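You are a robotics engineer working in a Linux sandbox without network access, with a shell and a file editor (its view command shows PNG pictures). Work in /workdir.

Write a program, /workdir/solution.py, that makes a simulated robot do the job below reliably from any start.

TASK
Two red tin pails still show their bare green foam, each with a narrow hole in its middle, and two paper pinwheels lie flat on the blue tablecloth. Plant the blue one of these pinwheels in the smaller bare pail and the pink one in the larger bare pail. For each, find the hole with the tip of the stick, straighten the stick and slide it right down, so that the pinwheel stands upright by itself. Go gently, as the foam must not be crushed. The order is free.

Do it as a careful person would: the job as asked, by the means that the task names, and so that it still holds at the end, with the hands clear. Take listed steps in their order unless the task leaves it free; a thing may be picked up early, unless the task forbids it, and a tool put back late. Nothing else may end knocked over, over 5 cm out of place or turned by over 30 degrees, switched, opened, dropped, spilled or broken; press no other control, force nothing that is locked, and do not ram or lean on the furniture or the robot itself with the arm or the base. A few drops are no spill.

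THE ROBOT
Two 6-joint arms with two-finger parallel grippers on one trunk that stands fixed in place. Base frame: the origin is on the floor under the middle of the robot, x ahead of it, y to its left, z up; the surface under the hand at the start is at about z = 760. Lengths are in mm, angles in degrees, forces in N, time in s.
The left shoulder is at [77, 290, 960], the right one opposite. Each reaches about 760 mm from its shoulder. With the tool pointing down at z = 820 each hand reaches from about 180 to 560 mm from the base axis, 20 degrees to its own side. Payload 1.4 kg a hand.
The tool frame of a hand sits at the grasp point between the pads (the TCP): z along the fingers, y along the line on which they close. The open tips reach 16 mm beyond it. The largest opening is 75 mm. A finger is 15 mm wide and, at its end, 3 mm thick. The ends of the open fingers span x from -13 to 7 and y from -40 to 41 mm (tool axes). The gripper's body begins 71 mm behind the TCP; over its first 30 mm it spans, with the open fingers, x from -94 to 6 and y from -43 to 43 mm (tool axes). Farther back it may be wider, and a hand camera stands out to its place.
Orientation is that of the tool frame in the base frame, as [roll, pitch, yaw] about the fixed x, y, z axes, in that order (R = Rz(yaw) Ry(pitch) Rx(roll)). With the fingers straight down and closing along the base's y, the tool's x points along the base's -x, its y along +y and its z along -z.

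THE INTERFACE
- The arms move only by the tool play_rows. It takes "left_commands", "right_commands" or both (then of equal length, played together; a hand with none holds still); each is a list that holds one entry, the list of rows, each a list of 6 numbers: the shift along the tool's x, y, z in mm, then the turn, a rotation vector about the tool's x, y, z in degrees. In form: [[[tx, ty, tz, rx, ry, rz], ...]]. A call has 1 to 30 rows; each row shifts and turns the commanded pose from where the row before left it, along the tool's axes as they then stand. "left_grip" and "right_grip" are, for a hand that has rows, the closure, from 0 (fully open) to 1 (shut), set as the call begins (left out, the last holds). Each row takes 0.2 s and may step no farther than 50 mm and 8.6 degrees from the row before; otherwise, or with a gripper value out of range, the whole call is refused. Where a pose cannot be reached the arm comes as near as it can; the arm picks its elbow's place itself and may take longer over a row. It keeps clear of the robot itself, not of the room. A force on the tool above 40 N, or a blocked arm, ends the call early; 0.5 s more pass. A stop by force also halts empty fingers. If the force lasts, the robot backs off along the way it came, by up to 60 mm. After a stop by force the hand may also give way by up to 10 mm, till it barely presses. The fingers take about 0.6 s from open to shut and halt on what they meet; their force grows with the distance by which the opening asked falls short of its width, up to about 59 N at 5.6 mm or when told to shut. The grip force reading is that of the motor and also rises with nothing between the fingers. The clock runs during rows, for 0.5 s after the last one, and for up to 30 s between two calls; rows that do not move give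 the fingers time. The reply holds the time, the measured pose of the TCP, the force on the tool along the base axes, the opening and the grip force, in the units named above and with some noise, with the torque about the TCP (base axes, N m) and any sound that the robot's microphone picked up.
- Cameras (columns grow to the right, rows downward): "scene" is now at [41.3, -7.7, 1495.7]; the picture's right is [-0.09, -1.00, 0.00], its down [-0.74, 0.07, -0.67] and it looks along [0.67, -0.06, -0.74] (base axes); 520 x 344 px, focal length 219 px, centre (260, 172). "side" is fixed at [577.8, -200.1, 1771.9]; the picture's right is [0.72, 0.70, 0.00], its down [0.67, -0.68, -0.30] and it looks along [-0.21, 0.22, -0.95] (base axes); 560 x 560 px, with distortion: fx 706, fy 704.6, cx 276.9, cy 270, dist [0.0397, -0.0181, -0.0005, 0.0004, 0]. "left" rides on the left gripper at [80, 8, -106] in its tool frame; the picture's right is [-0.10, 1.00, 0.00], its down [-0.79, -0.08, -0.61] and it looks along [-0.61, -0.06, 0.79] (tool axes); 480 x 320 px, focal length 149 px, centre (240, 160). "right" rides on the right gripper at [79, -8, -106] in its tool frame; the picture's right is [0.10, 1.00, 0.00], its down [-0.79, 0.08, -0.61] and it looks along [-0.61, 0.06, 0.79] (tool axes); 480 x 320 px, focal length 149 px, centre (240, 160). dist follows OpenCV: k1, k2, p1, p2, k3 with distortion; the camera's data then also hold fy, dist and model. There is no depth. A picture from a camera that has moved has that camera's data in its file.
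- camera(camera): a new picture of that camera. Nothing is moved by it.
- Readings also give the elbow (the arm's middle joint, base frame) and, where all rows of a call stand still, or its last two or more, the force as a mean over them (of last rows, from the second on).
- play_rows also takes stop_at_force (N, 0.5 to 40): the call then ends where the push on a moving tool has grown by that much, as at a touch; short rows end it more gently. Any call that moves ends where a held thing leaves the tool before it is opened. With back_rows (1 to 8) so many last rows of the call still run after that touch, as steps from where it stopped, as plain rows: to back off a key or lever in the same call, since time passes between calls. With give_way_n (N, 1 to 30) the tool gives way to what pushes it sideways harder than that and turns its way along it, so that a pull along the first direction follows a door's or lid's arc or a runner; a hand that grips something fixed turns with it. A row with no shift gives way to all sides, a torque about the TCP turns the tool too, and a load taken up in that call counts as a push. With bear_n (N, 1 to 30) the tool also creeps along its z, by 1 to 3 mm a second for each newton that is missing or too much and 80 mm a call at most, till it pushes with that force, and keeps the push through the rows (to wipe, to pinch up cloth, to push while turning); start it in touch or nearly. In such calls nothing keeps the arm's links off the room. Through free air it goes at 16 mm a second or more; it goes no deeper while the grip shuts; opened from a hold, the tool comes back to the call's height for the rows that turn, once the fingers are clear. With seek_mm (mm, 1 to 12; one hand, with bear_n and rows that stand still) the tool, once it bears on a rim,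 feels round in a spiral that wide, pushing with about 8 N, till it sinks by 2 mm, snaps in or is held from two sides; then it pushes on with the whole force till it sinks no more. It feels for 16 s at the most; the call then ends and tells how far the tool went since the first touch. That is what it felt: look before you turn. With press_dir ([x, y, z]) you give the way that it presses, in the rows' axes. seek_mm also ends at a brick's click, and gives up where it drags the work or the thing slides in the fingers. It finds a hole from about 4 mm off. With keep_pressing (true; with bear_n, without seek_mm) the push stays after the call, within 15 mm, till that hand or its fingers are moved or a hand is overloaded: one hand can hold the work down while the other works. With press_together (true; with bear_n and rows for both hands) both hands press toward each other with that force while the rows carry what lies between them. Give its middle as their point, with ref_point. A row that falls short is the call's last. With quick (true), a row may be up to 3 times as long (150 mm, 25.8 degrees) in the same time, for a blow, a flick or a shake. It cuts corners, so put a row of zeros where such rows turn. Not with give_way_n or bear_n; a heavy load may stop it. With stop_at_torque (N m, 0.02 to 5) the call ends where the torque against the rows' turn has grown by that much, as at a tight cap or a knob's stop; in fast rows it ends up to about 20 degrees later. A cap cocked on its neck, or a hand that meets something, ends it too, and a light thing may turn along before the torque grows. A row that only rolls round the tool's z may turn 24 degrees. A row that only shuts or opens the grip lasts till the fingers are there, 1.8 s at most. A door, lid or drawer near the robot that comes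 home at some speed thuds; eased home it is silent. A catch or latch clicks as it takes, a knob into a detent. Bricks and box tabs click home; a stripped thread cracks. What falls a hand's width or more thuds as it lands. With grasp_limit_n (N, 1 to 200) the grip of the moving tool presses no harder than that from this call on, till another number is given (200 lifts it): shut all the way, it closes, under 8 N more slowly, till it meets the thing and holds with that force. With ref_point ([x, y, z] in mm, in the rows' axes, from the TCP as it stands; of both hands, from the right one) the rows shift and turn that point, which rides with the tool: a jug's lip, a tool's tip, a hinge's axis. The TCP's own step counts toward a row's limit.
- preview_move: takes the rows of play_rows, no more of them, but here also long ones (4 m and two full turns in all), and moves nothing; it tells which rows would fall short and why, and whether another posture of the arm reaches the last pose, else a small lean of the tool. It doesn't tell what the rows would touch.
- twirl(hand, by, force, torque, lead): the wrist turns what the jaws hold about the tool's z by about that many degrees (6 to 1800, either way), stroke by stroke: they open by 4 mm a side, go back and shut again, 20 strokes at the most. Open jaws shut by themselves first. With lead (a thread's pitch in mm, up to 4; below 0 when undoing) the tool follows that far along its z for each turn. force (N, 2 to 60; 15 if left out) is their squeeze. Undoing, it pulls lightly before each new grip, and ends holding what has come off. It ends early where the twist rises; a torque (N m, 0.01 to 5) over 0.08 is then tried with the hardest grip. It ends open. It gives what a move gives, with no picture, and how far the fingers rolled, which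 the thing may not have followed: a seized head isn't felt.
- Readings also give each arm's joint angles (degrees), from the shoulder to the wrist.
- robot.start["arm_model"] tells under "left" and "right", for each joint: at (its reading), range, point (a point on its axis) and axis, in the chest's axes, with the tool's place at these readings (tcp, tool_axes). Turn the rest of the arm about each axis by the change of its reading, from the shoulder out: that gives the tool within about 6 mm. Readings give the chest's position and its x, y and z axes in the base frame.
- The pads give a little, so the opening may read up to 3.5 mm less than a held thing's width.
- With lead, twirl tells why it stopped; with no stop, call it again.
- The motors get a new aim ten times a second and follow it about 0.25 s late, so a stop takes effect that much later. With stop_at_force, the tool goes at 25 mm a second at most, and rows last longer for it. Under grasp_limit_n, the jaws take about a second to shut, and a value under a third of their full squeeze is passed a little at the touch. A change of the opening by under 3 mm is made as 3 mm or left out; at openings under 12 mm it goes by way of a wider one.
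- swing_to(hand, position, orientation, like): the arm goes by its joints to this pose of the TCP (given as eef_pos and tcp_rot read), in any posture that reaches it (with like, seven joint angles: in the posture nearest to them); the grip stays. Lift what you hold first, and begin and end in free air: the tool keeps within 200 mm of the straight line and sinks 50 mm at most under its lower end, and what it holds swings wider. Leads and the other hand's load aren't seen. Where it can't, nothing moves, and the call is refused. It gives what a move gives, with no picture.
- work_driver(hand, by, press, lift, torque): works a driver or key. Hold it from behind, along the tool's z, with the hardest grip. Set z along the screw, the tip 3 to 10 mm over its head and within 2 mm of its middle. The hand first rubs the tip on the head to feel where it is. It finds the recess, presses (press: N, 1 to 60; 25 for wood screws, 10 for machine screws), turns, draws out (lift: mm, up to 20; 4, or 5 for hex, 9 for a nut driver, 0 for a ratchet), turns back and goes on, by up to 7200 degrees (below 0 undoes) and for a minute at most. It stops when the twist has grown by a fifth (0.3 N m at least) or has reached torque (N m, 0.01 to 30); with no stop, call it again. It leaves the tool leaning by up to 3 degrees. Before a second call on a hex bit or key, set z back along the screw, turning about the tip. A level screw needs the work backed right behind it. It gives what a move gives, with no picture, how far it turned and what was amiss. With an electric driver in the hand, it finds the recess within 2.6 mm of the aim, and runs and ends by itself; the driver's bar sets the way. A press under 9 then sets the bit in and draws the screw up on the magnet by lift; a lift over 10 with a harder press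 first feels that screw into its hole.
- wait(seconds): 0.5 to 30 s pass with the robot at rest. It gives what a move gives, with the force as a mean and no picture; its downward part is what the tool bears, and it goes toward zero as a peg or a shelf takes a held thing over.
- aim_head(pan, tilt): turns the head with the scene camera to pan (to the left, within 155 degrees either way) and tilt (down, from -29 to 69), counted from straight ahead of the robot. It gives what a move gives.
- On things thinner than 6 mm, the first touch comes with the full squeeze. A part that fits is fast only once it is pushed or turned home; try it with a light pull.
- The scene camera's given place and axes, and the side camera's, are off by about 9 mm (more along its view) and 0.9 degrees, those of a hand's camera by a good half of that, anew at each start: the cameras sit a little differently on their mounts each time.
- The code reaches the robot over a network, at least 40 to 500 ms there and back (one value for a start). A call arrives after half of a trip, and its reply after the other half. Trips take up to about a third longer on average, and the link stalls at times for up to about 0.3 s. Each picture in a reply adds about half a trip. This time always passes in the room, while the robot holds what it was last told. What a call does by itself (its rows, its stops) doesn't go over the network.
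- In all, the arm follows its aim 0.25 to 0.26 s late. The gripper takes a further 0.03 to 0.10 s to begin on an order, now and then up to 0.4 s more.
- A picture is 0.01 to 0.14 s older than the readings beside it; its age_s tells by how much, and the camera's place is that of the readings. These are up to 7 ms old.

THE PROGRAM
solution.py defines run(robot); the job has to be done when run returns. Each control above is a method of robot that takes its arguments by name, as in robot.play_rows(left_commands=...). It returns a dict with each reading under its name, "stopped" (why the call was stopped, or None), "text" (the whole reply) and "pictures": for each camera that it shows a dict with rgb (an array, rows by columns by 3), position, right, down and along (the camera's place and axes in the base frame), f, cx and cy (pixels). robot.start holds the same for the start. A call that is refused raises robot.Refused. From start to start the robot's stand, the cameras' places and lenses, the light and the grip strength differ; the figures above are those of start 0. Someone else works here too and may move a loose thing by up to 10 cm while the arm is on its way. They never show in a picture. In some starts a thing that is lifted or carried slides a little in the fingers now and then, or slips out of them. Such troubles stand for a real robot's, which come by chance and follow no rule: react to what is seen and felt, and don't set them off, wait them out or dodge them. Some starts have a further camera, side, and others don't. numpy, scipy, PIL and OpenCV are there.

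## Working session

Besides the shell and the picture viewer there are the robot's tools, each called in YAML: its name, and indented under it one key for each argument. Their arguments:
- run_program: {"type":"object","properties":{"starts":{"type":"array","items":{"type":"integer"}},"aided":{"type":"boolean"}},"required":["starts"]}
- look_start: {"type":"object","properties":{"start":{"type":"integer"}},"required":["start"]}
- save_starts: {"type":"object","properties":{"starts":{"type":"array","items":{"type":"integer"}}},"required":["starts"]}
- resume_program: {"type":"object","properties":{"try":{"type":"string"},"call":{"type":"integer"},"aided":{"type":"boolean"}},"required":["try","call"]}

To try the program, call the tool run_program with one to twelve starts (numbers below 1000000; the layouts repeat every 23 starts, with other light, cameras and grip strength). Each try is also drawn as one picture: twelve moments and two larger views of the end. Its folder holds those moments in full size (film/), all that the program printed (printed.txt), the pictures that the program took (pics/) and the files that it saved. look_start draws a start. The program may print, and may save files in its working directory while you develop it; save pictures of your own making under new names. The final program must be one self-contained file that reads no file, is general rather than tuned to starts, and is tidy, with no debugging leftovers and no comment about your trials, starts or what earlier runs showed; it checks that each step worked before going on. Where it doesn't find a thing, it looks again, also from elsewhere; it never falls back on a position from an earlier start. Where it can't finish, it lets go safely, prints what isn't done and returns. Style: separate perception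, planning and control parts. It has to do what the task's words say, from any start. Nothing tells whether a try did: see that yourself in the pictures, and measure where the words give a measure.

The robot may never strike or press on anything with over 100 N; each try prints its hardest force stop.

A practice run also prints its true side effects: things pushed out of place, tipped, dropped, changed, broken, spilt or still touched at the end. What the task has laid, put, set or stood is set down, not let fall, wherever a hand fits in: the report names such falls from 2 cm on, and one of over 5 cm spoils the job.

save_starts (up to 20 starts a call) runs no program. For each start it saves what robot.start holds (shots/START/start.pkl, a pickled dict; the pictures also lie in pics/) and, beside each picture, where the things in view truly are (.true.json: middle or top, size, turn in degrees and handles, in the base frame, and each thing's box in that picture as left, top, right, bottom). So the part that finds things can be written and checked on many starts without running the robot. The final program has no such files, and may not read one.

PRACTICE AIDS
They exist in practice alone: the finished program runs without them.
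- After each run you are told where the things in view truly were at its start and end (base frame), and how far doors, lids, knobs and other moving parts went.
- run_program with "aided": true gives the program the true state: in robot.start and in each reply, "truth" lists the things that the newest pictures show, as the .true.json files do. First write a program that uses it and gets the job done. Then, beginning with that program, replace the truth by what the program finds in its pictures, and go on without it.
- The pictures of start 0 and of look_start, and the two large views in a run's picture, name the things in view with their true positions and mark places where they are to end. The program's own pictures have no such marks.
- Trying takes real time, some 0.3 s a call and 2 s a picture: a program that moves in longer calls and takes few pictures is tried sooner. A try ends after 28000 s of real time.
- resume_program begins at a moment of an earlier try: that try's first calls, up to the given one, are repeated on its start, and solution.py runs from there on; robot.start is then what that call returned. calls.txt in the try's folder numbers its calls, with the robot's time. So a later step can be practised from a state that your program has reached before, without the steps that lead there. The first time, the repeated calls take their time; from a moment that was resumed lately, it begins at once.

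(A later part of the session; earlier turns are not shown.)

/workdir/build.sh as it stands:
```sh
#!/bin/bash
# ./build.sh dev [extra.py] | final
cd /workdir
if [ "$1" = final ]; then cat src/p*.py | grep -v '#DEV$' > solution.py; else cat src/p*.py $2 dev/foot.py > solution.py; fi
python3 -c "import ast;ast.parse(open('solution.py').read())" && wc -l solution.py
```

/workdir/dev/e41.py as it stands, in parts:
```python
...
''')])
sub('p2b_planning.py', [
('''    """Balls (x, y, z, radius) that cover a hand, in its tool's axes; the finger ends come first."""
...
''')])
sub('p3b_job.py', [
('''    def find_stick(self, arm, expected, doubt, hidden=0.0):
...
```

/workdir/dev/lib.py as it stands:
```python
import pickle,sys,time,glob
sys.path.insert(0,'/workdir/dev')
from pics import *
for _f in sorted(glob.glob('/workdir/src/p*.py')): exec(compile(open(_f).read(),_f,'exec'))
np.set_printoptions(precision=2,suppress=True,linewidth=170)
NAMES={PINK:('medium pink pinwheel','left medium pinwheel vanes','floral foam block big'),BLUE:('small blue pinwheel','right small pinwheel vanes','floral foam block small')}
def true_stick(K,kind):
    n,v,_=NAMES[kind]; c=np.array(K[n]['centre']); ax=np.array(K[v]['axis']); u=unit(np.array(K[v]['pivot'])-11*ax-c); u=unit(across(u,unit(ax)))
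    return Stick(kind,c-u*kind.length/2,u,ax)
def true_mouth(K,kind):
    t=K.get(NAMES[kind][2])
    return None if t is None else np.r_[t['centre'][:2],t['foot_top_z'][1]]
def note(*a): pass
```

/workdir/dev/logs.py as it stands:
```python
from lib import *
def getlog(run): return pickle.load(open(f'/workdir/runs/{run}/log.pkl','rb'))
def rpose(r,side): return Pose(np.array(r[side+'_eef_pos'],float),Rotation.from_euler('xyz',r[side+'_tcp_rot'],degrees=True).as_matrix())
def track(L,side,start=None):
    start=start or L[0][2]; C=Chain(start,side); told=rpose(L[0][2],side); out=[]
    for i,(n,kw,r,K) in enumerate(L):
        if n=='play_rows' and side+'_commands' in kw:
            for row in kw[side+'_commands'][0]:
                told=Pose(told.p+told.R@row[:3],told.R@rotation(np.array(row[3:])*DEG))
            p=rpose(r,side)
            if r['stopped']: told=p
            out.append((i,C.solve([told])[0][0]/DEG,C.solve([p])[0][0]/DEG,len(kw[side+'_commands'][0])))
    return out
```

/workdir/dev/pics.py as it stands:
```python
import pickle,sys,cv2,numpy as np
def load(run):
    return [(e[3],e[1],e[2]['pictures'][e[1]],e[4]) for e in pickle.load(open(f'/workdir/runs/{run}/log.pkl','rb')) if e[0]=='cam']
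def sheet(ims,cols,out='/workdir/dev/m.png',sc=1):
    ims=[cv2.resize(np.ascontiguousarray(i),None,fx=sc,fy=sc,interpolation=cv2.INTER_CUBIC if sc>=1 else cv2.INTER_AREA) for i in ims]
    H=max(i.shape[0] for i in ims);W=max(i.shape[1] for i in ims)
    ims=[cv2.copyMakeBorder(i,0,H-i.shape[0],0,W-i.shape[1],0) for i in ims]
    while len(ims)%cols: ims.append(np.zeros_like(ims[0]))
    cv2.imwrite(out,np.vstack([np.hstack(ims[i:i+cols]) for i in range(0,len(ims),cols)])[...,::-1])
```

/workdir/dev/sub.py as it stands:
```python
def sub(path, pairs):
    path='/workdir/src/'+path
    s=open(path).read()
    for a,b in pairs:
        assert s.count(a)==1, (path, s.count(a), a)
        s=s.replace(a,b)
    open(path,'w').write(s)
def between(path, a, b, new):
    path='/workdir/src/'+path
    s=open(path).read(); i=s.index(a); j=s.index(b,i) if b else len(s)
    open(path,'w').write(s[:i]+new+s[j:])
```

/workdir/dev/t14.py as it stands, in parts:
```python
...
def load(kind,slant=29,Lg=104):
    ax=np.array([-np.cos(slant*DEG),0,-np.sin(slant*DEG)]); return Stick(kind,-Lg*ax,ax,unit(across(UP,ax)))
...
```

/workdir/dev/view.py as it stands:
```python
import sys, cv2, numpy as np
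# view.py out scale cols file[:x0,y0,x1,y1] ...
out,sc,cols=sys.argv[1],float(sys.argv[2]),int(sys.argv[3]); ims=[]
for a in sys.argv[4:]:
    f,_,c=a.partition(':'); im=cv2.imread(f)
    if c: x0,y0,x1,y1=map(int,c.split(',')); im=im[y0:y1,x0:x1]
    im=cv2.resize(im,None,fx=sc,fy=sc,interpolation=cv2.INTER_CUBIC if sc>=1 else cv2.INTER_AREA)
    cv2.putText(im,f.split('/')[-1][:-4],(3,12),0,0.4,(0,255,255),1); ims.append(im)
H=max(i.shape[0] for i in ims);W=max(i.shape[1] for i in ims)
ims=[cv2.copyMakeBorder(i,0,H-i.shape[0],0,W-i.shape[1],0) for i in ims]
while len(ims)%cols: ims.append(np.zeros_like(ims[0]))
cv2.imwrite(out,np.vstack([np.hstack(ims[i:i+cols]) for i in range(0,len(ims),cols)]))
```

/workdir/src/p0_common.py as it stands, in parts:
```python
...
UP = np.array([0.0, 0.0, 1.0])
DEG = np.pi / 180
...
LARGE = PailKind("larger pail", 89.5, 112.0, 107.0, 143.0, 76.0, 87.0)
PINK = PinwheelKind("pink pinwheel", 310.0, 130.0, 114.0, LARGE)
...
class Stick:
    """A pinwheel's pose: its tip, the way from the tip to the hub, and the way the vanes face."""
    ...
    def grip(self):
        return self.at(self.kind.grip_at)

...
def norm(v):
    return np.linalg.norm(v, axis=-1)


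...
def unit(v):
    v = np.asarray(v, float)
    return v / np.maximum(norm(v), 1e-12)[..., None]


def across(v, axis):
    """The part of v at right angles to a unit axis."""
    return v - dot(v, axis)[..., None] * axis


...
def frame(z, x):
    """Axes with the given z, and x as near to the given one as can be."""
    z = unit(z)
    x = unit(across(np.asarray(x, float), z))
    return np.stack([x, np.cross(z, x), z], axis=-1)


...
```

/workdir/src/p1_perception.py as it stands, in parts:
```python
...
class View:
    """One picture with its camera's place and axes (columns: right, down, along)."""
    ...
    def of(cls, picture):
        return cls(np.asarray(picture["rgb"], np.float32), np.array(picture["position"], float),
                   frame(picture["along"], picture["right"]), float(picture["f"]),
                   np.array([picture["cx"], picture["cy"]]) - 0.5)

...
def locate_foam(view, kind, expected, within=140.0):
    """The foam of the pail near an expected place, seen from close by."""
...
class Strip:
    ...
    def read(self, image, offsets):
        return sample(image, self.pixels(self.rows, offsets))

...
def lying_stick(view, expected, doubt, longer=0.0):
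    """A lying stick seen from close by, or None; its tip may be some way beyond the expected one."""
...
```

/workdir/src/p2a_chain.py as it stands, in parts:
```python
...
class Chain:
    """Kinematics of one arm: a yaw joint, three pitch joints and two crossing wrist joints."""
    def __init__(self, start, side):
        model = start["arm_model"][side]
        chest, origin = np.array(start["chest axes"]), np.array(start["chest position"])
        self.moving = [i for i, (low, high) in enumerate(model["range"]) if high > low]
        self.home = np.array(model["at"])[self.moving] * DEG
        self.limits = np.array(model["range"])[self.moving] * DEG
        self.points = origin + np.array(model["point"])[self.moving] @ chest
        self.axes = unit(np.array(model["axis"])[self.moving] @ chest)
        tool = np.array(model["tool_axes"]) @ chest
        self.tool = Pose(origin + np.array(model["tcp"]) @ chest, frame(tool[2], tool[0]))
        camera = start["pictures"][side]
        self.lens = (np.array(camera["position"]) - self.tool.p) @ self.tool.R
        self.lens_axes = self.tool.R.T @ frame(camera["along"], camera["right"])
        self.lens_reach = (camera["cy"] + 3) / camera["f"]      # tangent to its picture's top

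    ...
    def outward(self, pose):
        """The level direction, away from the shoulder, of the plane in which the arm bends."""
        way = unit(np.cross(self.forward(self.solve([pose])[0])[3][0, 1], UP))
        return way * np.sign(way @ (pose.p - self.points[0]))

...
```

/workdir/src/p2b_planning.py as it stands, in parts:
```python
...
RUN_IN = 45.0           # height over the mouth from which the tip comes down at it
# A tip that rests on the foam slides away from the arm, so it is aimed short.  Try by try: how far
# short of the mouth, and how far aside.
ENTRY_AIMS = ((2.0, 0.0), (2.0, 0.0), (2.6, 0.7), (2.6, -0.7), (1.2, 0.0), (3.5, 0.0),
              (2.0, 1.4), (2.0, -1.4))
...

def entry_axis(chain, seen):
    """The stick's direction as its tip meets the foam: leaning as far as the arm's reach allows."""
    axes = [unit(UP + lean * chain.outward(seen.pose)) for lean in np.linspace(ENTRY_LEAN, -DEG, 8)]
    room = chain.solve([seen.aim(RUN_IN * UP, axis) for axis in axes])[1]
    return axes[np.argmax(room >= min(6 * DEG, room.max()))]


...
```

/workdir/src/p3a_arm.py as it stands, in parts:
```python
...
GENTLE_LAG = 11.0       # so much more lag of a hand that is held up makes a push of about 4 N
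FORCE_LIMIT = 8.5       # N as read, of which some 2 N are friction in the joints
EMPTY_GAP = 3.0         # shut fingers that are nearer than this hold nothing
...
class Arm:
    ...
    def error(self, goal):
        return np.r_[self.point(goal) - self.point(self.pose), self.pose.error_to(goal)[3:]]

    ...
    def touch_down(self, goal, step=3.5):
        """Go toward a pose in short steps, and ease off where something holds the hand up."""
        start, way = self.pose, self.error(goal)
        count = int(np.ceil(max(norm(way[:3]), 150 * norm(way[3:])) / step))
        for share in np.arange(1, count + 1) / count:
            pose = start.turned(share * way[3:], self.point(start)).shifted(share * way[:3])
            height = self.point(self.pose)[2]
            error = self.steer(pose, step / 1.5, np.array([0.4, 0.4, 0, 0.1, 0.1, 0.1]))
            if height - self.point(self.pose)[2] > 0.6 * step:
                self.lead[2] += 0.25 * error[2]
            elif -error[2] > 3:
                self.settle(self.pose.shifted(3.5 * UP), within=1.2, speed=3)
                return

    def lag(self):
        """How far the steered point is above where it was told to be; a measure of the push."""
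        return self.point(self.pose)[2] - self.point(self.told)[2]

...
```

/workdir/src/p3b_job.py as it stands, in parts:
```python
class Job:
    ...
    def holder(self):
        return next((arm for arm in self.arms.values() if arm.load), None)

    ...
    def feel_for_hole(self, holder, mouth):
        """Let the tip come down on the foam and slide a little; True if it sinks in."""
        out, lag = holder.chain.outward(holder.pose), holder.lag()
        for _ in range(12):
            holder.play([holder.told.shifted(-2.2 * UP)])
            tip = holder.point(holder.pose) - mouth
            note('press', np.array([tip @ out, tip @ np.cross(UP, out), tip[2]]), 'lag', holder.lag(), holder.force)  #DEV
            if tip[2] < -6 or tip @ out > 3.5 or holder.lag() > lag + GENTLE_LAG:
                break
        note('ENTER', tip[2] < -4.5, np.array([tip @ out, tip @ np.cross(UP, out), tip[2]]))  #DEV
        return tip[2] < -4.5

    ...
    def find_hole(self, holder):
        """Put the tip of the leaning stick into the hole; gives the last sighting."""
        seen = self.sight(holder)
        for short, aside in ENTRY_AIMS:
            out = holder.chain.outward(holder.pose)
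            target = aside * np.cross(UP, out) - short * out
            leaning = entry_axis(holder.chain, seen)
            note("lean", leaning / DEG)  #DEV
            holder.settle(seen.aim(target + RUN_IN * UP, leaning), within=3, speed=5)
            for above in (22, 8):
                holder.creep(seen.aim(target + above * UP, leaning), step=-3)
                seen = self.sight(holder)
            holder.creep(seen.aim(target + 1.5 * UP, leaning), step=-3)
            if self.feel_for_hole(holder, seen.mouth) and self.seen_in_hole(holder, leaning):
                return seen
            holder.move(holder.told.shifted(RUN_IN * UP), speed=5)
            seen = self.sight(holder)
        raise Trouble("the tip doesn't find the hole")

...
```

```bash
cd /workdir/dev && cat > t21.py <<'E'
from lib import *
import re
R = {'left': [], 'right': []}
for d in sorted(sum((glob.glob('../runs/' + r) for r in sys.argv[1:]), [])):
    lines = open(d + '/notes.txt').read().split('\n'); P = []
    for l in lines:
        if ' steer ' in l: side = l.split()[2]
        if ' press ' in l: P.append([float(x) for x in re.findall(r'-?\d+\.\d*', l)])
        if ' ENTER ' in l:
            P = np.array(P); R[side].append(('True' in l, P)); P = []
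for side, rs in R.items():
    print(side, len(rs), np.mean([r[0] for r in rs]))
    for ok in (True, False):
        a = np.array([np.r_[P[0, :3], P[-1, :3] - P[0, :3], len(P), P[-1, -1]] for o, P in rs if o == ok])
        print('  ', ok, len(a), 'first/drift/n/F', a.mean(0), 'sd', a.std(0))
    a = np.array([np.r_[o, P[0, :2]] for o, P in rs])
    for lo, hi in ((-9, -0.6), (-0.6, -0.2), (-0.2, 0.2), (0.2, 0.6), (0.6, 9)):
        g = (a[:, 2] > lo) & (a[:, 2] <= hi); print('   side', lo, hi, g.sum(), a[g, 0].mean().round(2) if g.any() else '', end=';')
    print()
    for lo, hi in ((-9, -2.2), (-2.2, -1.6), (-1.6, -1), (-1, 9)):
        g = (a[:, 1] > lo) & (a[:, 1] <= hi); print('   out', lo, hi, g.sum(), a[g, 0].mean().round(2) if g.any() else '', end=';')
    print()
E
python3 t21.py '022_*' '023_*' '024_*' '025_*'
```

```text
left 30 0.8666666666666667
   True 26 first/drift/n/F [-2.51 -1.33  0.45  0.76  0.   -7.68  5.08  1.79] sd [4.7  5.82 0.94 0.77 0.57 1.23 1.27 0.51]
   False 4 first/drift/n/F [-1.16 -0.84  0.47  4.64 -2.14 -2.99  7.25  4.8 ] sd [0.82 0.33 1.36 0.97 0.65 0.82 0.43 0.37]
   side -9 -0.6 7 0.71;   side -0.6 -0.2 10 0.8;   side -0.2 0.2 7 1.0;   side 0.2 0.6 3 1.0;   side 0.6 9 2 1.0;
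   out -9 -2.2 5 0.8;   out -2.2 -1.6 8 1.0;   out -1.6 -1 9 1.0;   out -1 9 7 0.57;
right 51 0.5098039215686274
   True 26 first/drift/n/F [-1.64  0.12 -0.09  0.63  0.52 -7.8   5.23  1.73] sd [0.76 0.49 0.89 0.78 0.59 1.35 1.37 0.8 ]
   False 25 first/drift/n/F [-1.33  0.28  0.35  4.6   1.26 -2.11  6.28  4.2 ] sd [1.29 0.75 1.   1.62 0.89 1.14 1.4  0.91]
   side -9 -0.6 6 0.33;   side -0.6 -0.2 11 0.64;   side -0.2 0.2 7 0.71;   side 0.2 0.6 10 0.6;   side 0.6 9 17 0.35;
   out -9 -2.2 11 0.73;   out -2.2 -1.6 18 0.33;   out -1.6 -1 10 0.6;   out -1 9 12 0.5;
```

```bash
cd /workdir/dev && cat > t22.py <<'E'
from logs import *
import re
R = {'left': [], 'right': []}
for d in sorted(sum((glob.glob('../runs/' + r) for r in sys.argv[1:]), [])):
    lines = open(d + '/notes.txt').read().split('\n'); log = None
    for i, l in enumerate(lines):
        if ' sight ' in l and ' two ' in lines[i - 1]: S = l
        if ' lean ' in l: lean = np.array([float(x) for x in re.findall(r'-?\d+\.\d*', l)])
        if ' press ' in l and ' press ' not in lines[i - 1]: first = [float(x) for x in re.findall(r'-?\d+\.\d*', l)]
        if ' ENTER ' in l:
            log = log or pickle.load(open(d + '/log.pkl', 'rb')); n = int(S.split()[0]); side = log[n - 1][1]['camera']
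            num = np.array([float(x) for x in re.findall(r'-?\d+\.\d*', S)]); ch = Chain(log[0][2], side)
            out = ch.outward(rpose(log[n - 2][2], side)); B = np.array([out, np.cross(UP, out), UP])
            e = B @ (num[:3] - num[5:8])
            if norm(e) < 3: R[side].append(np.r_['True' in l, e, (B @ np.r_[num[8:10], 0])[:2], first[:2] - e[:2]])
for side, a in R.items():
    a = np.array(a)
    for ok in (1, 0):
        g = a[:, 0] == ok; print(side, ok, g.sum(), 'err, true lean, true first', a[g, 1:].mean(0), 'sd', a[g, 1:].std(0))
E
python3 t22.py '022_*' '023_*' '024_*' '025_*'
```

```text
left 1 24 err, true lean, true first [-0.54  0.31  0.65  5.99  0.23 -1.01 -0.49] sd [0.59 0.46 0.51 0.89 0.42 0.7  0.72]
left 0 4 err, true lean, true first [-0.55  0.05  0.59  6.08  0.11 -0.6  -0.89] sd [0.33 0.65 0.64 0.73 0.16 0.81 0.7 ]
right 1 25 err, true lean, true first [-0.12  0.39  0.51  5.55  0.04 -1.49 -0.3 ] sd [0.62 0.68 0.38 0.99 0.34 1.13 0.96]
right 0 22 err, true lean, true first [-0.01  0.03  0.36  5.43 -0.01 -1.61  0.35] sd [0.49 0.73 0.36 0.91 0.42 0.75 1.  ]
```

```bash
cd /workdir/dev && cat > e42.py <<'E'
from sub import *
sub('p2b_planning.py', [
('''# A tip that rests on the foam slides away from the arm, so it is aimed short.  Try by try: how far
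# short of the mouth, and how far aside.
''', '''# A tip that is pressed on the foam slides, so it is aimed short.  Try by try: how far short of the
# mouth, and how far aside.
'''),
('''def entry_axis(chain, seen):''', '''def slide_way(chain, pose):
    """The way a pressed tip slides as the joints give: outward, and along the fingers."""
    return unit(chain.outward(pose) + unit(across(pose.R[:, 2], UP)))


def entry_axis(chain, seen):''')])
sub('p3b_job.py', [
("out, lag = holder.chain.outward(holder.pose), holder.lag()", "out, lag = slide_way(holder.chain, holder.pose), holder.lag()"),
("            out = holder.chain.outward(holder.pose)\n", "            out = slide_way(holder.chain, holder.pose)\n")])
sub('p3a_arm.py', [
('''        for share in np.arange(1, count + 1) / count:
            pose = start''', '''        slack = TURNING_LAG
        for share in np.arange(1, count + 1) / count:
            pose = start'''),
('''                self.lead[2] += 0.25 * error[2]
            elif -error[2] > 3:''', '''                self.lead[2] += 0.25 * error[2]
                slack = 3.0
            elif -error[2] > slack:'''),
("FORCE_LIMIT = 8.5 ", "TURNING_LAG = 10.0      # a free hand that has to turn back may stand still till it lags so much\nFORCE_LIMIT = 8.5 ")])
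E
python3 e42.py; cd ..; ./build.sh dev; cat dev/summ2.py
```

```text
1592 solution.py
import sys,re,glob
for f in sorted(sum((glob.glob(f'/workdir/runs/{a}*/notes.txt') for a in sys.argv[1:]),[])):
    out=[]; two=None; n=0; first=None; lean=''
    for l in open(f):
        w=l.split()
        if len(w)<2: continue
        if w[1]=='shut': first=None; n=0; two=None
        if w[1]=='LOAD' and first is None: first=f'L{float(w[3]):.0f}'
        if w[1]=='two': m=re.search(r'\] L (\S+) s (\S+)',l); two=f'{float(m[1]):.0f}/{float(m[2]):.0f}'
        if w[1]=='lean': lean='%.0f'%(sum(float(x)**2 for x in re.findall(r'-?\d+\.\d*',l)[:2])**.5)
        if w[1]=='ENTER': n+=1
        if w[1]=='SLIDE': out.append(f'[{first}>{two} n{n} l{lean} {float(w[2]):.0f}/{float(w[3]):.0f}]')
        if w[1]=='DONE': out.append(w[2]+('' if w[4]=='True' else '?'))
        if w[1] in('TROUBLE','CRASH'): out.append(f'<{w[0]} {first}>{two} '+' '.join(x for x in w[2:] if x not in('the','pinwheel'))[:40]+'>')
    print(f.split('/')[-2],' '.join(out)[:420])
```

run_program:
  starts: [8,12,13,14,16,21]
  aided: true

```text
start 8: the program ran to its end; ended at 327 s after 231 calls; force stops 0; side effects: none; picture: runs/026_start8/film.png
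truly, at the start (base frame, mm): small blue pinwheel middle [432.0, -240.0, 793.0], turned 5.0 degrees; medium pink pinwheel middle [485.0, 251.0, 797.0], turned -172.0 degrees; right small pinwheel vanes middle [443.0, -372.0, 790.0], turned to 7.3 degrees (shut 0.0, open 360.0); floral foam block middle [580.0, 90.0, 818.0], turned -88.0 degrees; medium tin pail middle [580.0, 90.0, 831.0], turned -90.0 degrees; left medium pail handle middle [628.0, 90.0, 828.0], turned to -0.0 degrees (shut 0.0, open 276.0); left medium pinwheel vanes middle [465.0, 392.0, 793.0], turned to 9.2 degrees (shut 0.0, open 360.0); side plate middle [480.0, -740.0, 770.0], turned -90.0 degrees
truly, at the end (base frame, mm): small blue pinwheel middle [601.0, -174.0, 930.0], turned 129.0 degrees; medium pink pinwheel middle [584.0, 87.0, 940.0], turned 47.0 degrees
truly, parts that move: right small pinwheel vanes turns from 0 (shut) to 360 (open) degrees: 7.3 at the start, 6.6 to 9.2 on the way, 9.2 at the end; left medium pail handle turns from 0 (shut) to 276 (open) degrees: -0 at the start, -0 to -0 on the way, -0 at the end; left medium pinwheel vanes turns from 0 (shut) to 360 (open) degrees: 9.2 at the start, 9.2 to 12.2 on the way, 11.6 at the end; right small pail handle turns from 0 (shut) to 266 (open) degrees: -0 at the start, -0 to -0 on the way, -0 at the end
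135 DONE pink pinwheel True T [ -0.3 -0.2 -87. ] [ 0.5 -0.3] m[583. 88. 872.] 0
228 DONE blue pinwheel True T [ -0.2 0.1 -70. ] [0.5 0.3] m[ 600. -175. 855.] 0

start 12: the program ran to its end; ended at 286 s after 211 calls; force stops 0; side effects: none; picture: runs/026_start12/film.png
truly, at the start (base frame, mm): small blue pinwheel middle [432.0, -240.0, 793.0], turned 5.0 degrees; medium pink pinwheel middle [485.0, 251.0, 797.0], turned -172.0 degrees; right small pinwheel vanes middle [443.0, -372.0, 790.0], turned to 7.3 degrees (shut 0.0, open 360.0); floral foam block middle [580.0, 90.0, 818.0], turned -88.0 degrees; medium tin pail middle [580.0, 90.0, 831.0], turned -90.0 degrees; floral foam block middle [600.0, -175.0, 810.0], turned -90.0 degrees; small tin pail middle [600.0, -175.0, 823.0], turned -90.0 degrees; right small pail handle middle [641.0, -175.0, 827.0], turned to -0.0 degrees (shut 0.0, open 266.0); left medium pail handle middle [628.0, 90.0, 828.0], turned to -0.0 degrees (shut 0.0, open 276.0); left medium pinwheel vanes middle [465.0, 392.0, 793.0], turned to 9.2 degrees (shut 0.0, open 360.0)
truly, at the end (base frame, mm): small blue pinwheel middle [606.0, -172.0, 930.0], turned 137.0 degrees; medium pink pinwheel middle [582.0, 91.0, 940.0], turned 48.0 degrees
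truly, parts that move: right small pinwheel vanes turns from 0 (shut) to 360 (open) degrees: 7.3 at the start, 3.5 to 8 on the way, 4 at the end; right small pail handle turns from 0 (shut) to 266 (open) degrees: -0 at the start, -0 to -0 on the way, -0 at the end; left medium pail handle turns from 0 (shut) to 276 (open) degrees: -0 at the start, -0 to -0 on the way, -0 at the end; left medium pinwheel vanes turns from 0 (shut) to 360 (open) degrees: 9.2 at the start, 9.2 to 11.3 on the way, 9.7 at the end
 96 DONE pink pinwheel True T [ -0.2 -1. -87. ] [ 0.4 -0.4] m[581. 93. 872.] 0
208 DONE blue pinwheel True T [ -0.3 0.2 -70. ] [0.5 0.3] m[ 605. -173. 855.] 0

start 13: the program ran to its end; ended at 301 s after 198 calls; force stops 0; side effects: none; picture: runs/026_start13/film.png
truly, at the start (base frame, mm): small blue pinwheel middle [432.0, -240.0, 793.0], turned 5.0 degrees; medium pink pinwheel middle [485.0, 251.0, 797.0], turned -172.0 degrees; right small pinwheel vanes middle [443.0, -372.0, 790.0], turned to 7.3 degrees (shut 0.0, open 360.0); floral foam block middle [580.0, 90.0, 818.0], turned -88.0 degrees; medium tin pail middle [580.0, 90.0, 831.0], turned -90.0 degrees; left medium pail handle middle [628.0, 90.0, 828.0], turned to -0.0 degrees (shut 0.0, open 276.0); left medium pinwheel vanes middle [465.0, 393.0, 793.0], turned to 9.2 degrees (shut 0.0, open 360.0); side plate middle [480.0, -740.0, 770.0], turned -90.0 degrees
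truly, at the end (base frame, mm): small blue pinwheel middle [601.0, -175.0, 930.0], turned 106.0 degrees; medium pink pinwheel middle [586.0, 91.0, 940.0], turned 52.0 degrees
truly, parts that move: right small pinwheel vanes turns from 0 (shut) to 360 (open) degrees: 7.3 at the start, 5.6 to 10.6 on the way, 10.6 at the end; left medium pail handle turns from 0 (shut) to 276 (open) degrees: -0 at the start, -0 to -0 on the way, -0 at the end; left medium pinwheel vanes turns from 0 (shut) to 360 (open) degrees: 9.2 at the start, 9.2 to 14.9 on the way, 13.2 at the end; right small pail handle turns from 0 (shut) to 266 (open) degrees: -0 at the start, -0 to -0 on the way, -0 at the end
103 DONE pink pinwheel True T [ -1.1 0.1 -87. ] [ 0.4 -0.4] m[586. 92. 872.] 0
195 DONE blue pinwheel True T [ -0.4 -0.3 -70. ] [0.6 0.1] m[ 600. -175. 855.] 0

start 14: the program ran to its end; ended at 302 s after 200 calls; force stops 0; side effects: none; picture: runs/026_start14/film.png
truly, at the start (base frame, mm): small blue pinwheel middle [432.0, -240.0, 793.0], turned 5.0 degrees; small right foam hole top [600.0, -175.0, 785.0], turned -90.0 degrees; medium pink pinwheel middle [485.0, 251.0, 797.0], turned -172.0 degrees; right small pinwheel vanes middle [443.0, -372.0, 790.0], turned to 7.3 degrees (shut 0.0, open 360.0); floral foam block middle [600.0, -175.0, 810.0], turned -90.0 degrees; small tin pail middle [600.0, -175.0, 823.0], turned -90.0 degrees; floral foam block middle [580.0, 90.0, 818.0], turned -88.0 degrees; medium tin pail middle [580.0, 90.0, 831.0], turned -90.0 degrees; right small pail handle middle [641.0, -175.0, 827.0], turned to -0.0 degrees (shut 0.0, open 266.0); left medium pail handle middle [628.0, 90.0, 828.0], turned to -0.0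 degrees (shut 0.0, open 276.0); left medium pinwheel vanes middle [465.0, 392.0, 793.0], turned to 9.2 degrees (shut 0.0, open 360.0)
truly, at the end (base frame, mm): small blue pinwheel middle [599.0, -175.0, 930.0], turned 152.0 degrees; small right foam hole top [598.0, -175.0, 785.0], turned -88.0 degrees; medium pink pinwheel middle [587.0, 91.0, 940.0], turned 57.0 degrees
truly, parts that move: right small pinwheel vanes turns from 0 (shut) to 360 (open) degrees: 7.3 at the start, 6.3 to 11.9 on the way, 11.9 at the end; right small pail handle turns from 0 (shut) to 266 (open) degrees: -0 at the start, -0 to -0 on the way, -0 at the end; left medium pail handle turns from 0 (shut) to 276 (open) degrees: -0 at the start, -0 to -0 on the way, -0 at the end; left medium pinwheel vanes turns from 0 (shut) to 360 (open) degrees: 9.2 at the start, 8.9 to 14.6 on the way, 8.9 at the end
 99 DONE pink pinwheel True T [ 1.5 1. -87. ] [ 0.2 -0.7] m[585. 92. 872.] 0
197 DONE blue pinwheel True T [ -0.2 -1. -70. ] [0.5 0.4] m[ 598. -175. 855.] 0

start 16: the program ran to its end; ended at 360 s after 201 calls; force stops 0; side effects: none; picture: runs/026_start16/film.png
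truly, at the start (base frame, mm): small blue pinwheel middle [432.0, -240.0, 793.0], turned 5.0 degrees; medium pink pinwheel middle [485.0, 251.0, 797.0], turned -172.0 degrees; right small pinwheel vanes middle [443.0, -372.0, 790.0], turned to 7.3 degrees (shut 0.0, open 360.0); floral foam block middle [580.0, 90.0, 818.0], turned -88.0 degrees; medium tin pail middle [580.0, 90.0, 831.0], turned -90.0 degrees; left medium pail handle middle [628.0, 90.0, 828.0], turned to -0.0 degrees (shut 0.0, open 276.0); left medium pinwheel vanes middle [465.0, 392.0, 793.0], turned to 9.2 degrees (shut 0.0, open 360.0); side plate middle [480.0, -740.0, 770.0], turned -90.0 degrees
truly, at the end (base frame, mm): small blue pinwheel middle [600.0, -175.0, 930.0], turned 120.0 degrees; medium pink pinwheel middle [580.0, 88.0, 940.0], turned 56.0 degrees
truly, parts that move: right small pinwheel vanes turns from 0 (shut) to 360 (open) degrees: 7.3 at the start, 5.9 to 8.1 on the way, 8.1 at the end; left medium pail handle turns from 0 (shut) to 276 (open) degrees: -0 at the start, -0 to -0 on the way, -0 at the end; left medium pinwheel vanes turns from 0 (shut) to 360 (open) degrees: 9.2 at the start, 4.4 to 10.2 on the way, 4.4 at the end; right small pail handle turns from 0 (shut) to 266 (open) degrees: -0 at the start, -0 to -0 on the way, -0 at the end
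 98 DONE pink pinwheel True T [ -1. -1.2 -87. ] [0.7 0.1] m[579. 89. 872.] 0
198 DONE blue pinwheel True T [ 0. -0.2 -70. ] [0.4 0.5] m[ 599. -176. 855.] 0

start 21: the program ran to its end; ended at 445 s after 283 calls; force stops 0; side effects: none; picture: runs/026_start21/film.png
truly, at the start (base frame, mm): small blue pinwheel middle [432.0, -240.0, 793.0], turned 5.0 degrees; small right foam hole top [600.0, -175.0, 785.0], turned -90.0 degrees; medium pink pinwheel middle [485.0, 251.0, 797.0], turned -172.0 degrees; right small pinwheel vanes middle [443.0, -372.0, 790.0], turned to 7.3 degrees (shut 0.0, open 360.0); floral foam block middle [580.0, 90.0, 818.0], turned -88.0 degrees; medium tin pail middle [580.0, 90.0, 831.0], turned -90.0 degrees; left medium pail handle middle [628.0, 90.0, 828.0], turned to -0.0 degrees (shut 0.0, open 276.0); side plate middle [480.0, -740.0, 770.0], turned -90.0 degrees; left medium pinwheel vanes middle [465.0, 392.0, 793.0], turned to 9.2 degrees (shut 0.0, open 360.0)
truly, at the end (base frame, mm): small blue pinwheel middle [601.0, -174.0, 930.0], turned 144.0 degrees; small right foam hole top [600.0, -175.0, 785.0], turned -89.0 degrees; medium pink pinwheel middle [586.0, 90.0, 940.0], turned 41.0 degrees
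truly, parts that move: right small pinwheel vanes turns from 0 (shut) to 360 (open) degrees: 7.3 at the start, 5.1 to 7.4 on the way, 5.3 at the end; left medium pail handle turns from 0 (shut) to 276 (open) degrees: -0 at the start, -0 to -0 on the way, -0 at the end; left medium pinwheel vanes turns from 0 (shut) to 360 (open) degrees: 9.2 at the start, 7.7 to 18.6 on the way, 18.1 at the end; right small pail handle turns from 0 (shut) to 266 (open) degrees: -0 at the start, -0 to -0 on the way, -0 at the end
 48 TROUBLE the pink pinwheel has slid in the fingers
172 DONE blue pinwheel True T [ -0.2 0.1 -70. ] [0.5 0.4] m[ 600. -175. 855.] 0
280 DONE pink pinwheel True T [ -0.2 0. -87. ] [ 0.4 -0.4] m[585. 91. 872.] 0
```

```bash
cd /workdir && python3 dev/summ2.py 026; cd dev; cat > t23.py <<'E'
import pickle, glob, numpy as np
for d in sorted(glob.glob('../runs/02[2-6]_*')):
    log = pickle.load(open(d + '/log.pkl', 'rb')); first = {}; out = {}
    shut = False
    for i, (n, kw, r, K) in enumerate(log):
        for t in r.get('truth', []):
            if 'centre' not in t: continue
            c = np.array(t['centre']); seen = first.setdefault(t['name'], [])
            if not any(np.linalg.norm(c - s) < 12 for s in seen):
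                if seen and ('pinwheel' not in t['name'] or (c[2] < 800 and 'vanes' not in t['name'])) and len(seen) < 40:
                    dist = min(np.linalg.norm(c - s) for s in seen)
                    if dist < 120 and ('pinwheel' in t['name'] or 'pail' in t['name'] or 'foam' in t['name'] or 'plate' in t['name'] or 'card' in t['name']): out.setdefault(t['name'], []).append((i, round(dist)))
                seen.append(c)
    print(d[8:], out) if out else None
E
python3 t23.py | cut -c1-260
```

```text
026_start12 [L102>90/24 n1 l6 75/76] pink [L105>110/30 n1 l6 70/68] blue
026_start13 [L109>102/22 n1 l6 87/85] pink [L111>103/30 n1 l6 70/70] blue
026_start14 [L111>102/22 n1 l6 87/86] pink [L110>111/30 n1 l5 70/70] blue
026_start16 [L109>100/27 n1 l6 84/84] pink [L110>110/29 n1 l6 70/68] blue
026_start21 <48 L108>112/14 pink has slid in fingers> [L106>104/29 n1 l6 70/69] blue [L107>111/22 n1 l6 87/86] pink
026_start8 [L106>95/25 n2 l6 80/78] pink [L106>98/28 n1 l6 70/70] blue
023_start4 {'medium pink pinwheel': [(119, 16), (120, 16)], 'small blue pinwheel': [(230, 14)]}
023_start8 {'medium pink pinwheel': [(66, 12), (270, 12), (337, 12)]}
024_start12 {'medium pink pinwheel': [(70, 15), (251, 15), (439, 14), (543, 13)], 'small blue pinwheel': [(167, 13)]}
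024_start13 {'floral foam block': [(28, 14)], 'medium tin pail': [(28, 19)], 'left medium pail handle': [(28, 19)], 'medium pink pinwheel': [(72, 16), (73, 54)]}
024_start14 {'medium pink pinwheel': [(59, 13), (69, 16), (316, 15)]}
024_start16 {'medium pink pinwheel': [(86, 17), (87, 22), (275, 12)]}
024_start19 {'medium tin pail': [(27, 12)], 'left medium pail handle': [(27, 13)]}
024_start21 {'medium pink pinwheel': [(73, 17), (74, 12)]}
024_start8 {'medium pink pinwheel': [(697, 14), (840, 13)]}
026_start21 {'medium pink pinwheel': [(72, 20)]}
```

```bash
cd /workdir/dev && cat > t24.py <<'E'
from logs import *
import re
for d in sorted(sum((glob.glob('../runs/' + r) for r in sys.argv[1:]), [])):
    lines = open(d + '/notes.txt').read().split('\n'); log = pickle.load(open(d + '/log.pkl', 'rb'))
    G = []; S = []
    for l in lines:
        if ' grasp ' in l and 'left' in l: G.append(round(float(re.search(r'roll=\(?(-?[\d.e-]+)', l)[1]) / DEG))
        if ' stick ' in l: S.append(int(l.split()[0]))
        if ' shut ' in l: n = int(l.split()[0]); break
    if not G: continue
    K0 = log[S[0]][3]; K1 = log[n + 1][3]
    m0, m1 = true_mouth(K0, PINK), true_mouth(K1, PINK); T = true_stick(K0, PINK)
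    sv = [float(x) for x in re.findall(r'-?\d+\.\d*', lines[0])]
    big = np.array(sv[:3]) if 'larger' in lines[0][:30] else np.array(sv[3:6])
    pk = [float(x) for x in re.findall(r'-?\d+\.\d*', lines[0][lines[0].index('pink'):])]
    v = View.of(log[S[0]][2]['pictures']['left']); f = locate_foam(v, LARGE, big)
    exp = Stick(PINK, np.array(pk[:3]), unit(pk[3:6]), -UP); st = lying_stick(v, exp, 65, 40)
    rel = lambda m, s: (m - s.tip) @ frame(UP, s.axis)
    print(d[8:], G, 'moved', norm(m1 - m0).round(), 'true', rel(m0, T).round(), 'head', rel(big, exp).round(), 'hand', rel(f.mouth, st).round() if f and st else None, f and f.hole_seen)
E
python3 t24.py '023_*' '024_*' '026_*'
```

```text
023_start10 [-18] moved 4.0 true [-20. -73. 102.] head [-19. -73. 107.] hand [-24. -74. 104.] True
023_start11 [-12, -30] moved 0.0 true [-20. -73. 102.] head [-51. -56. 111.] hand [-21. -78. 106.] True
023_start4 [-27] moved 0.0 true [-20. -73. 102.] head [-13. -57. 106.] hand [-11. -60. 111.] True
023_start5 [-21] moved 0.0 true [-20. -73. 102.] head [-19. -67. 109.] hand [-25. -66.  98.] True
023_start6 [-21] moved 8.0 true [-20. -73. 102.] head [-19. -66. 110.] hand [-13. -61. 110.] True
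023_start7 [-18] moved 1.0 true [-20. -73. 102.] head [-20. -71. 107.] hand [-25. -66. 110.] True
023_start8 [-18] moved 1.0 true [-20. -73. 102.] head [-17. -76. 106.] hand [ -0. -74. 121.] True
023_start9 [-24] moved 0.0 true [-20. -73. 102.] head [-20. -62. 111.] hand [-13. -53. 116.] True
024_start12 [-18, -21] moved 0.0 true [-20. -73. 102.] head [-20. -67. 108.] hand [ 15. -48. 132.] True
024_start13 [-15] moved 14.0 true [-20. -73. 102.] head [-19. -72. 106.] hand [ -9. -43. 115.] True
024_start14 [-21] moved 1.0 true [-20. -73. 102.] head [-19. -62. 110.] hand [ -9. -81. 112.] True
024_start15 [-21] moved 3.0 true [-20. -73. 102.] head [-19. -60. 112.] hand [-17. -67. 108.] True
024_start16 [-6] moved 0.0 true [-20. -73. 102.] head [-47. -66. 107.] hand [-16. -73. 110.] False
024_start17 [-21] moved 3.0 true [-20. -73. 102.] head [-21. -59. 111.] hand [-15. -79. 106.] True
024_start18 [-18] moved 6.0 true [-20. -73. 102.] head [-21. -69. 109.] hand [-28. -72.  96.] True
024_start19 [-21] moved 9.0 true [-20. -73. 102.] head [-16. -65. 110.] hand [-25. -75. 102.] True
024_start20 [-15] moved 0.0 true [-20. -73. 102.] head [-18. -75. 105.] hand [ -2. -59. 116.] True
024_start21 [0, -18] moved 6.0 true [-20. -73. 102.] head [-61. -59. 110.] hand [-28. -76. 100.] False
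024_start22 [-15] moved 1.0 true [-20. -73. 102.] head [-19. -72. 107.] hand [-11. -74. 106.] True
024_start8 [-15] moved 1.0 true [-20. -73. 102.] head [-17. -76. 106.] hand [  1. -75. 121.] True
026_start12 [-18, -18] moved 1.0 true [-20. -73. 102.] head [-18. -70. 107.] hand [ 18. -49. 132.] True
026_start13 [-18] moved 2.0 true [-20. -73. 102.] head [-20. -72. 106.] hand [-10. -43. 116.] True
026_start14 [-21] moved 4.0 true [-20. -73. 102.] head [-19. -62. 110.] hand [ -9. -81. 111.] True
026_start16 [-6] moved 0.0 true [-20. -73. 102.] head [-47. -66. 107.] hand [-18. -74. 111.] False
026_start21 [-3, -24] moved 4.0 true [-20. -73. 102.] head [-59. -59. 110.] hand [-18. -75.  99.] False
026_start8 [-15] moved 1.0 true [-20. -73. 102.] head [-17. -76. 106.] hand [  1. -75. 121.] True
```

```bash
cd /workdir/dev && cat > t25.py <<'E'
from logs import *
for run in sys.argv[1:]:
    L = getlog(run); last = None
    for i, (n, kw, r, K) in enumerate(L[:42]):
        for t in r.get('truth', []):
            if t['name'] == 'medium tin pail':
                s = true_stick(K, PINK); cur = (t['centre'], t.get('tilt'), t.get('turn'), s.tip.round(), s.grip.round())
                if i > 5 and (last is None or norm(np.array(cur[0]) - last) > 1.5): print(run, i, *cur)
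                if i > 5: last = np.array(cur[0])
E
python3 t25.py 024_start13 024_start19 023_start6 024_start18 024_start21 026_start14; awk '$1>=12 && $1<=29' ../runs/024_start13/notes.txt | cut -c1-140; python3 view.py m.png 2 2 ../runs/024_start13/pics/016_left.png ../runs/024_start13/pics/037_left.png
```

```text
024_start13 6 [580.0, 90.0, 831.0] 0 None [505. 100. 770.] [490. 211. 790.]
024_start13 28 [599.0, 90.0, 831.0] 0 None [514. 103. 770.] [499. 214. 790.]
024_start19 6 [580.0, 90.0, 831.0] 0 None [505. 100. 770.] [490. 211. 790.]
024_start19 27 [592.0, 89.0, 831.0] 0 None [515. 101. 769.] [499. 212. 789.]
023_start6 6 [530.0, 90.0, 831.0] 0 None [455. 100. 770.] [440. 211. 790.]
023_start6 26 [540.0, 90.0, 831.0] 0 None [461. 102. 768.] [449. 213. 789.]
024_start18 6 [580.0, 90.0, 831.0] 0 None [505. 100. 770.] [490. 211. 790.]
024_start18 28 [588.0, 90.0, 831.0] 0 None [511. 101. 770.] [496. 212. 790.]
024_start21 6 [580.0, 90.0, 831.0] 0 None [505. 100. 770.] [490. 211. 790.]
024_start21 29 [588.0, 90.0, 831.0] 0 None [509. 100. 770.] [497. 212. 790.]
026_start14 6 [580.0, 90.0, 831.0] 0 None [505. 100. 770.] [490. 211. 790.]
026_start14 23 [587.0, 89.0, 831.0] 0 None [509. 101. 770.] [496. 212. 790.]
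 12 stick [-1.78 -1.97 0. ] 0.98
 13 steer left [493.1 201. 800.5] [ 0.55 -0.36 -1.1 ] [ 0.08 -0.31 0.23] [-2.09 -0.67 -4.96] [-1.1 0. 2.2]
 14 steer left [492.9 200. 797.2] [ 1.14 -0.03 0.13] [ 0.01 -0.14 0.06] [-1.63 -0.68 -4.96] [-1.6 0.1 2.2]
 15 steer left [493.2 198.9 793.8] [1.79 0.04 0.36] [ 0.02 -0.18 0.1 ] [-0.92 -0.67 -4.92] [-4.3 0.3 2.8]
 16 steer left [492.5 198.2 788.9] [ 3.43 -0.3 2.08] [ 0.03 -0.7 0.08] [ 0.46 -0.79 -4.83] [-3.8 -0.6 1.2]
 17 steer left [496. 197.6 787.7] [ 0.88 -0.73 0.11] [-0.06 -0.46 0.12] [ 0.81 -1.08 -4.31] [-4.6 0.7 2.8]
 18 steer left [501.4 197.5 787.6] [-3.58 -1.66 -2.96] [-0.14 0.45 -0.45] [-0.62 -1.74 -4.31] [-1.8 0.2 3. ]
 19 steer left [503.1 197. 787.4] [-4.33 -2.19 -5.93] [-0.42 0.79 -0.54] [-2.36 -2.62 -4.31] [-1.2 2.3 4. ]
 20 steer left [503.5 196.8 787.8] [-0.4 0.2 3.1] [-0.2 0.1 -0.03] [-2.64 -2.48 -2.14] [1.3 0.6 0.9]
 21 steer left [503.4 196.9 788.2] [-0.3 0.1 2.7] [-0.2 0. -0. ] [-2.85 -2.41 -0.25] [ 2.4 1. -1.5]
 22 steer left [502.9 196.9 788.2] [0.2 0.1 2.7] [-0.2 -0.09 -0.07] [-2.71 -2.34 1.64] [ 1.9 0.8 -1. ]
 23 steer left [501.1 196.6 788.3] [2. 0.4 2.6] [-0. -0.67 0.01] [-1.31 -2.06 3.46] [ 3. 0.6 -2.8]
 24 steer left [501. 197. 788.3] [2.1 0. 2.6] [ 0.1 -0.67 -0.09] [ 0.16 -2.06 5.28] [ 1.2 -0.6 -0.7]
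 25 steer left [501.1 195.8 788.8] [2. 1.2 2.1] [-0. -0.57 -0.02] [ 1.56 -1.22 6.75] [ 0. 1.3 -1.9]
 26 steer left [503.4 196.2 791.9] [-0.3 0.8 -1. ] [ 0. 0.19 -0.06] [ 1.35 -0.66 6.05] [ 2.3 0.9 -2.2]
 27 steer left [503.5 196.7 791.7] [-0.4 0.3 -0.8] [ 0. 0.19 -0.06] [ 1.07 -0.45 5.49] [ 1.9 0.1 -1.3]
 28 shut 6.20 [-0.56 3.69 5.29]
 29 LOAD L 109.8 s 30.3 g [ 0. 0. -0.] gap 6.2 | TL 97.6 s 28.6 g [-2. -0.5 3.7]
```

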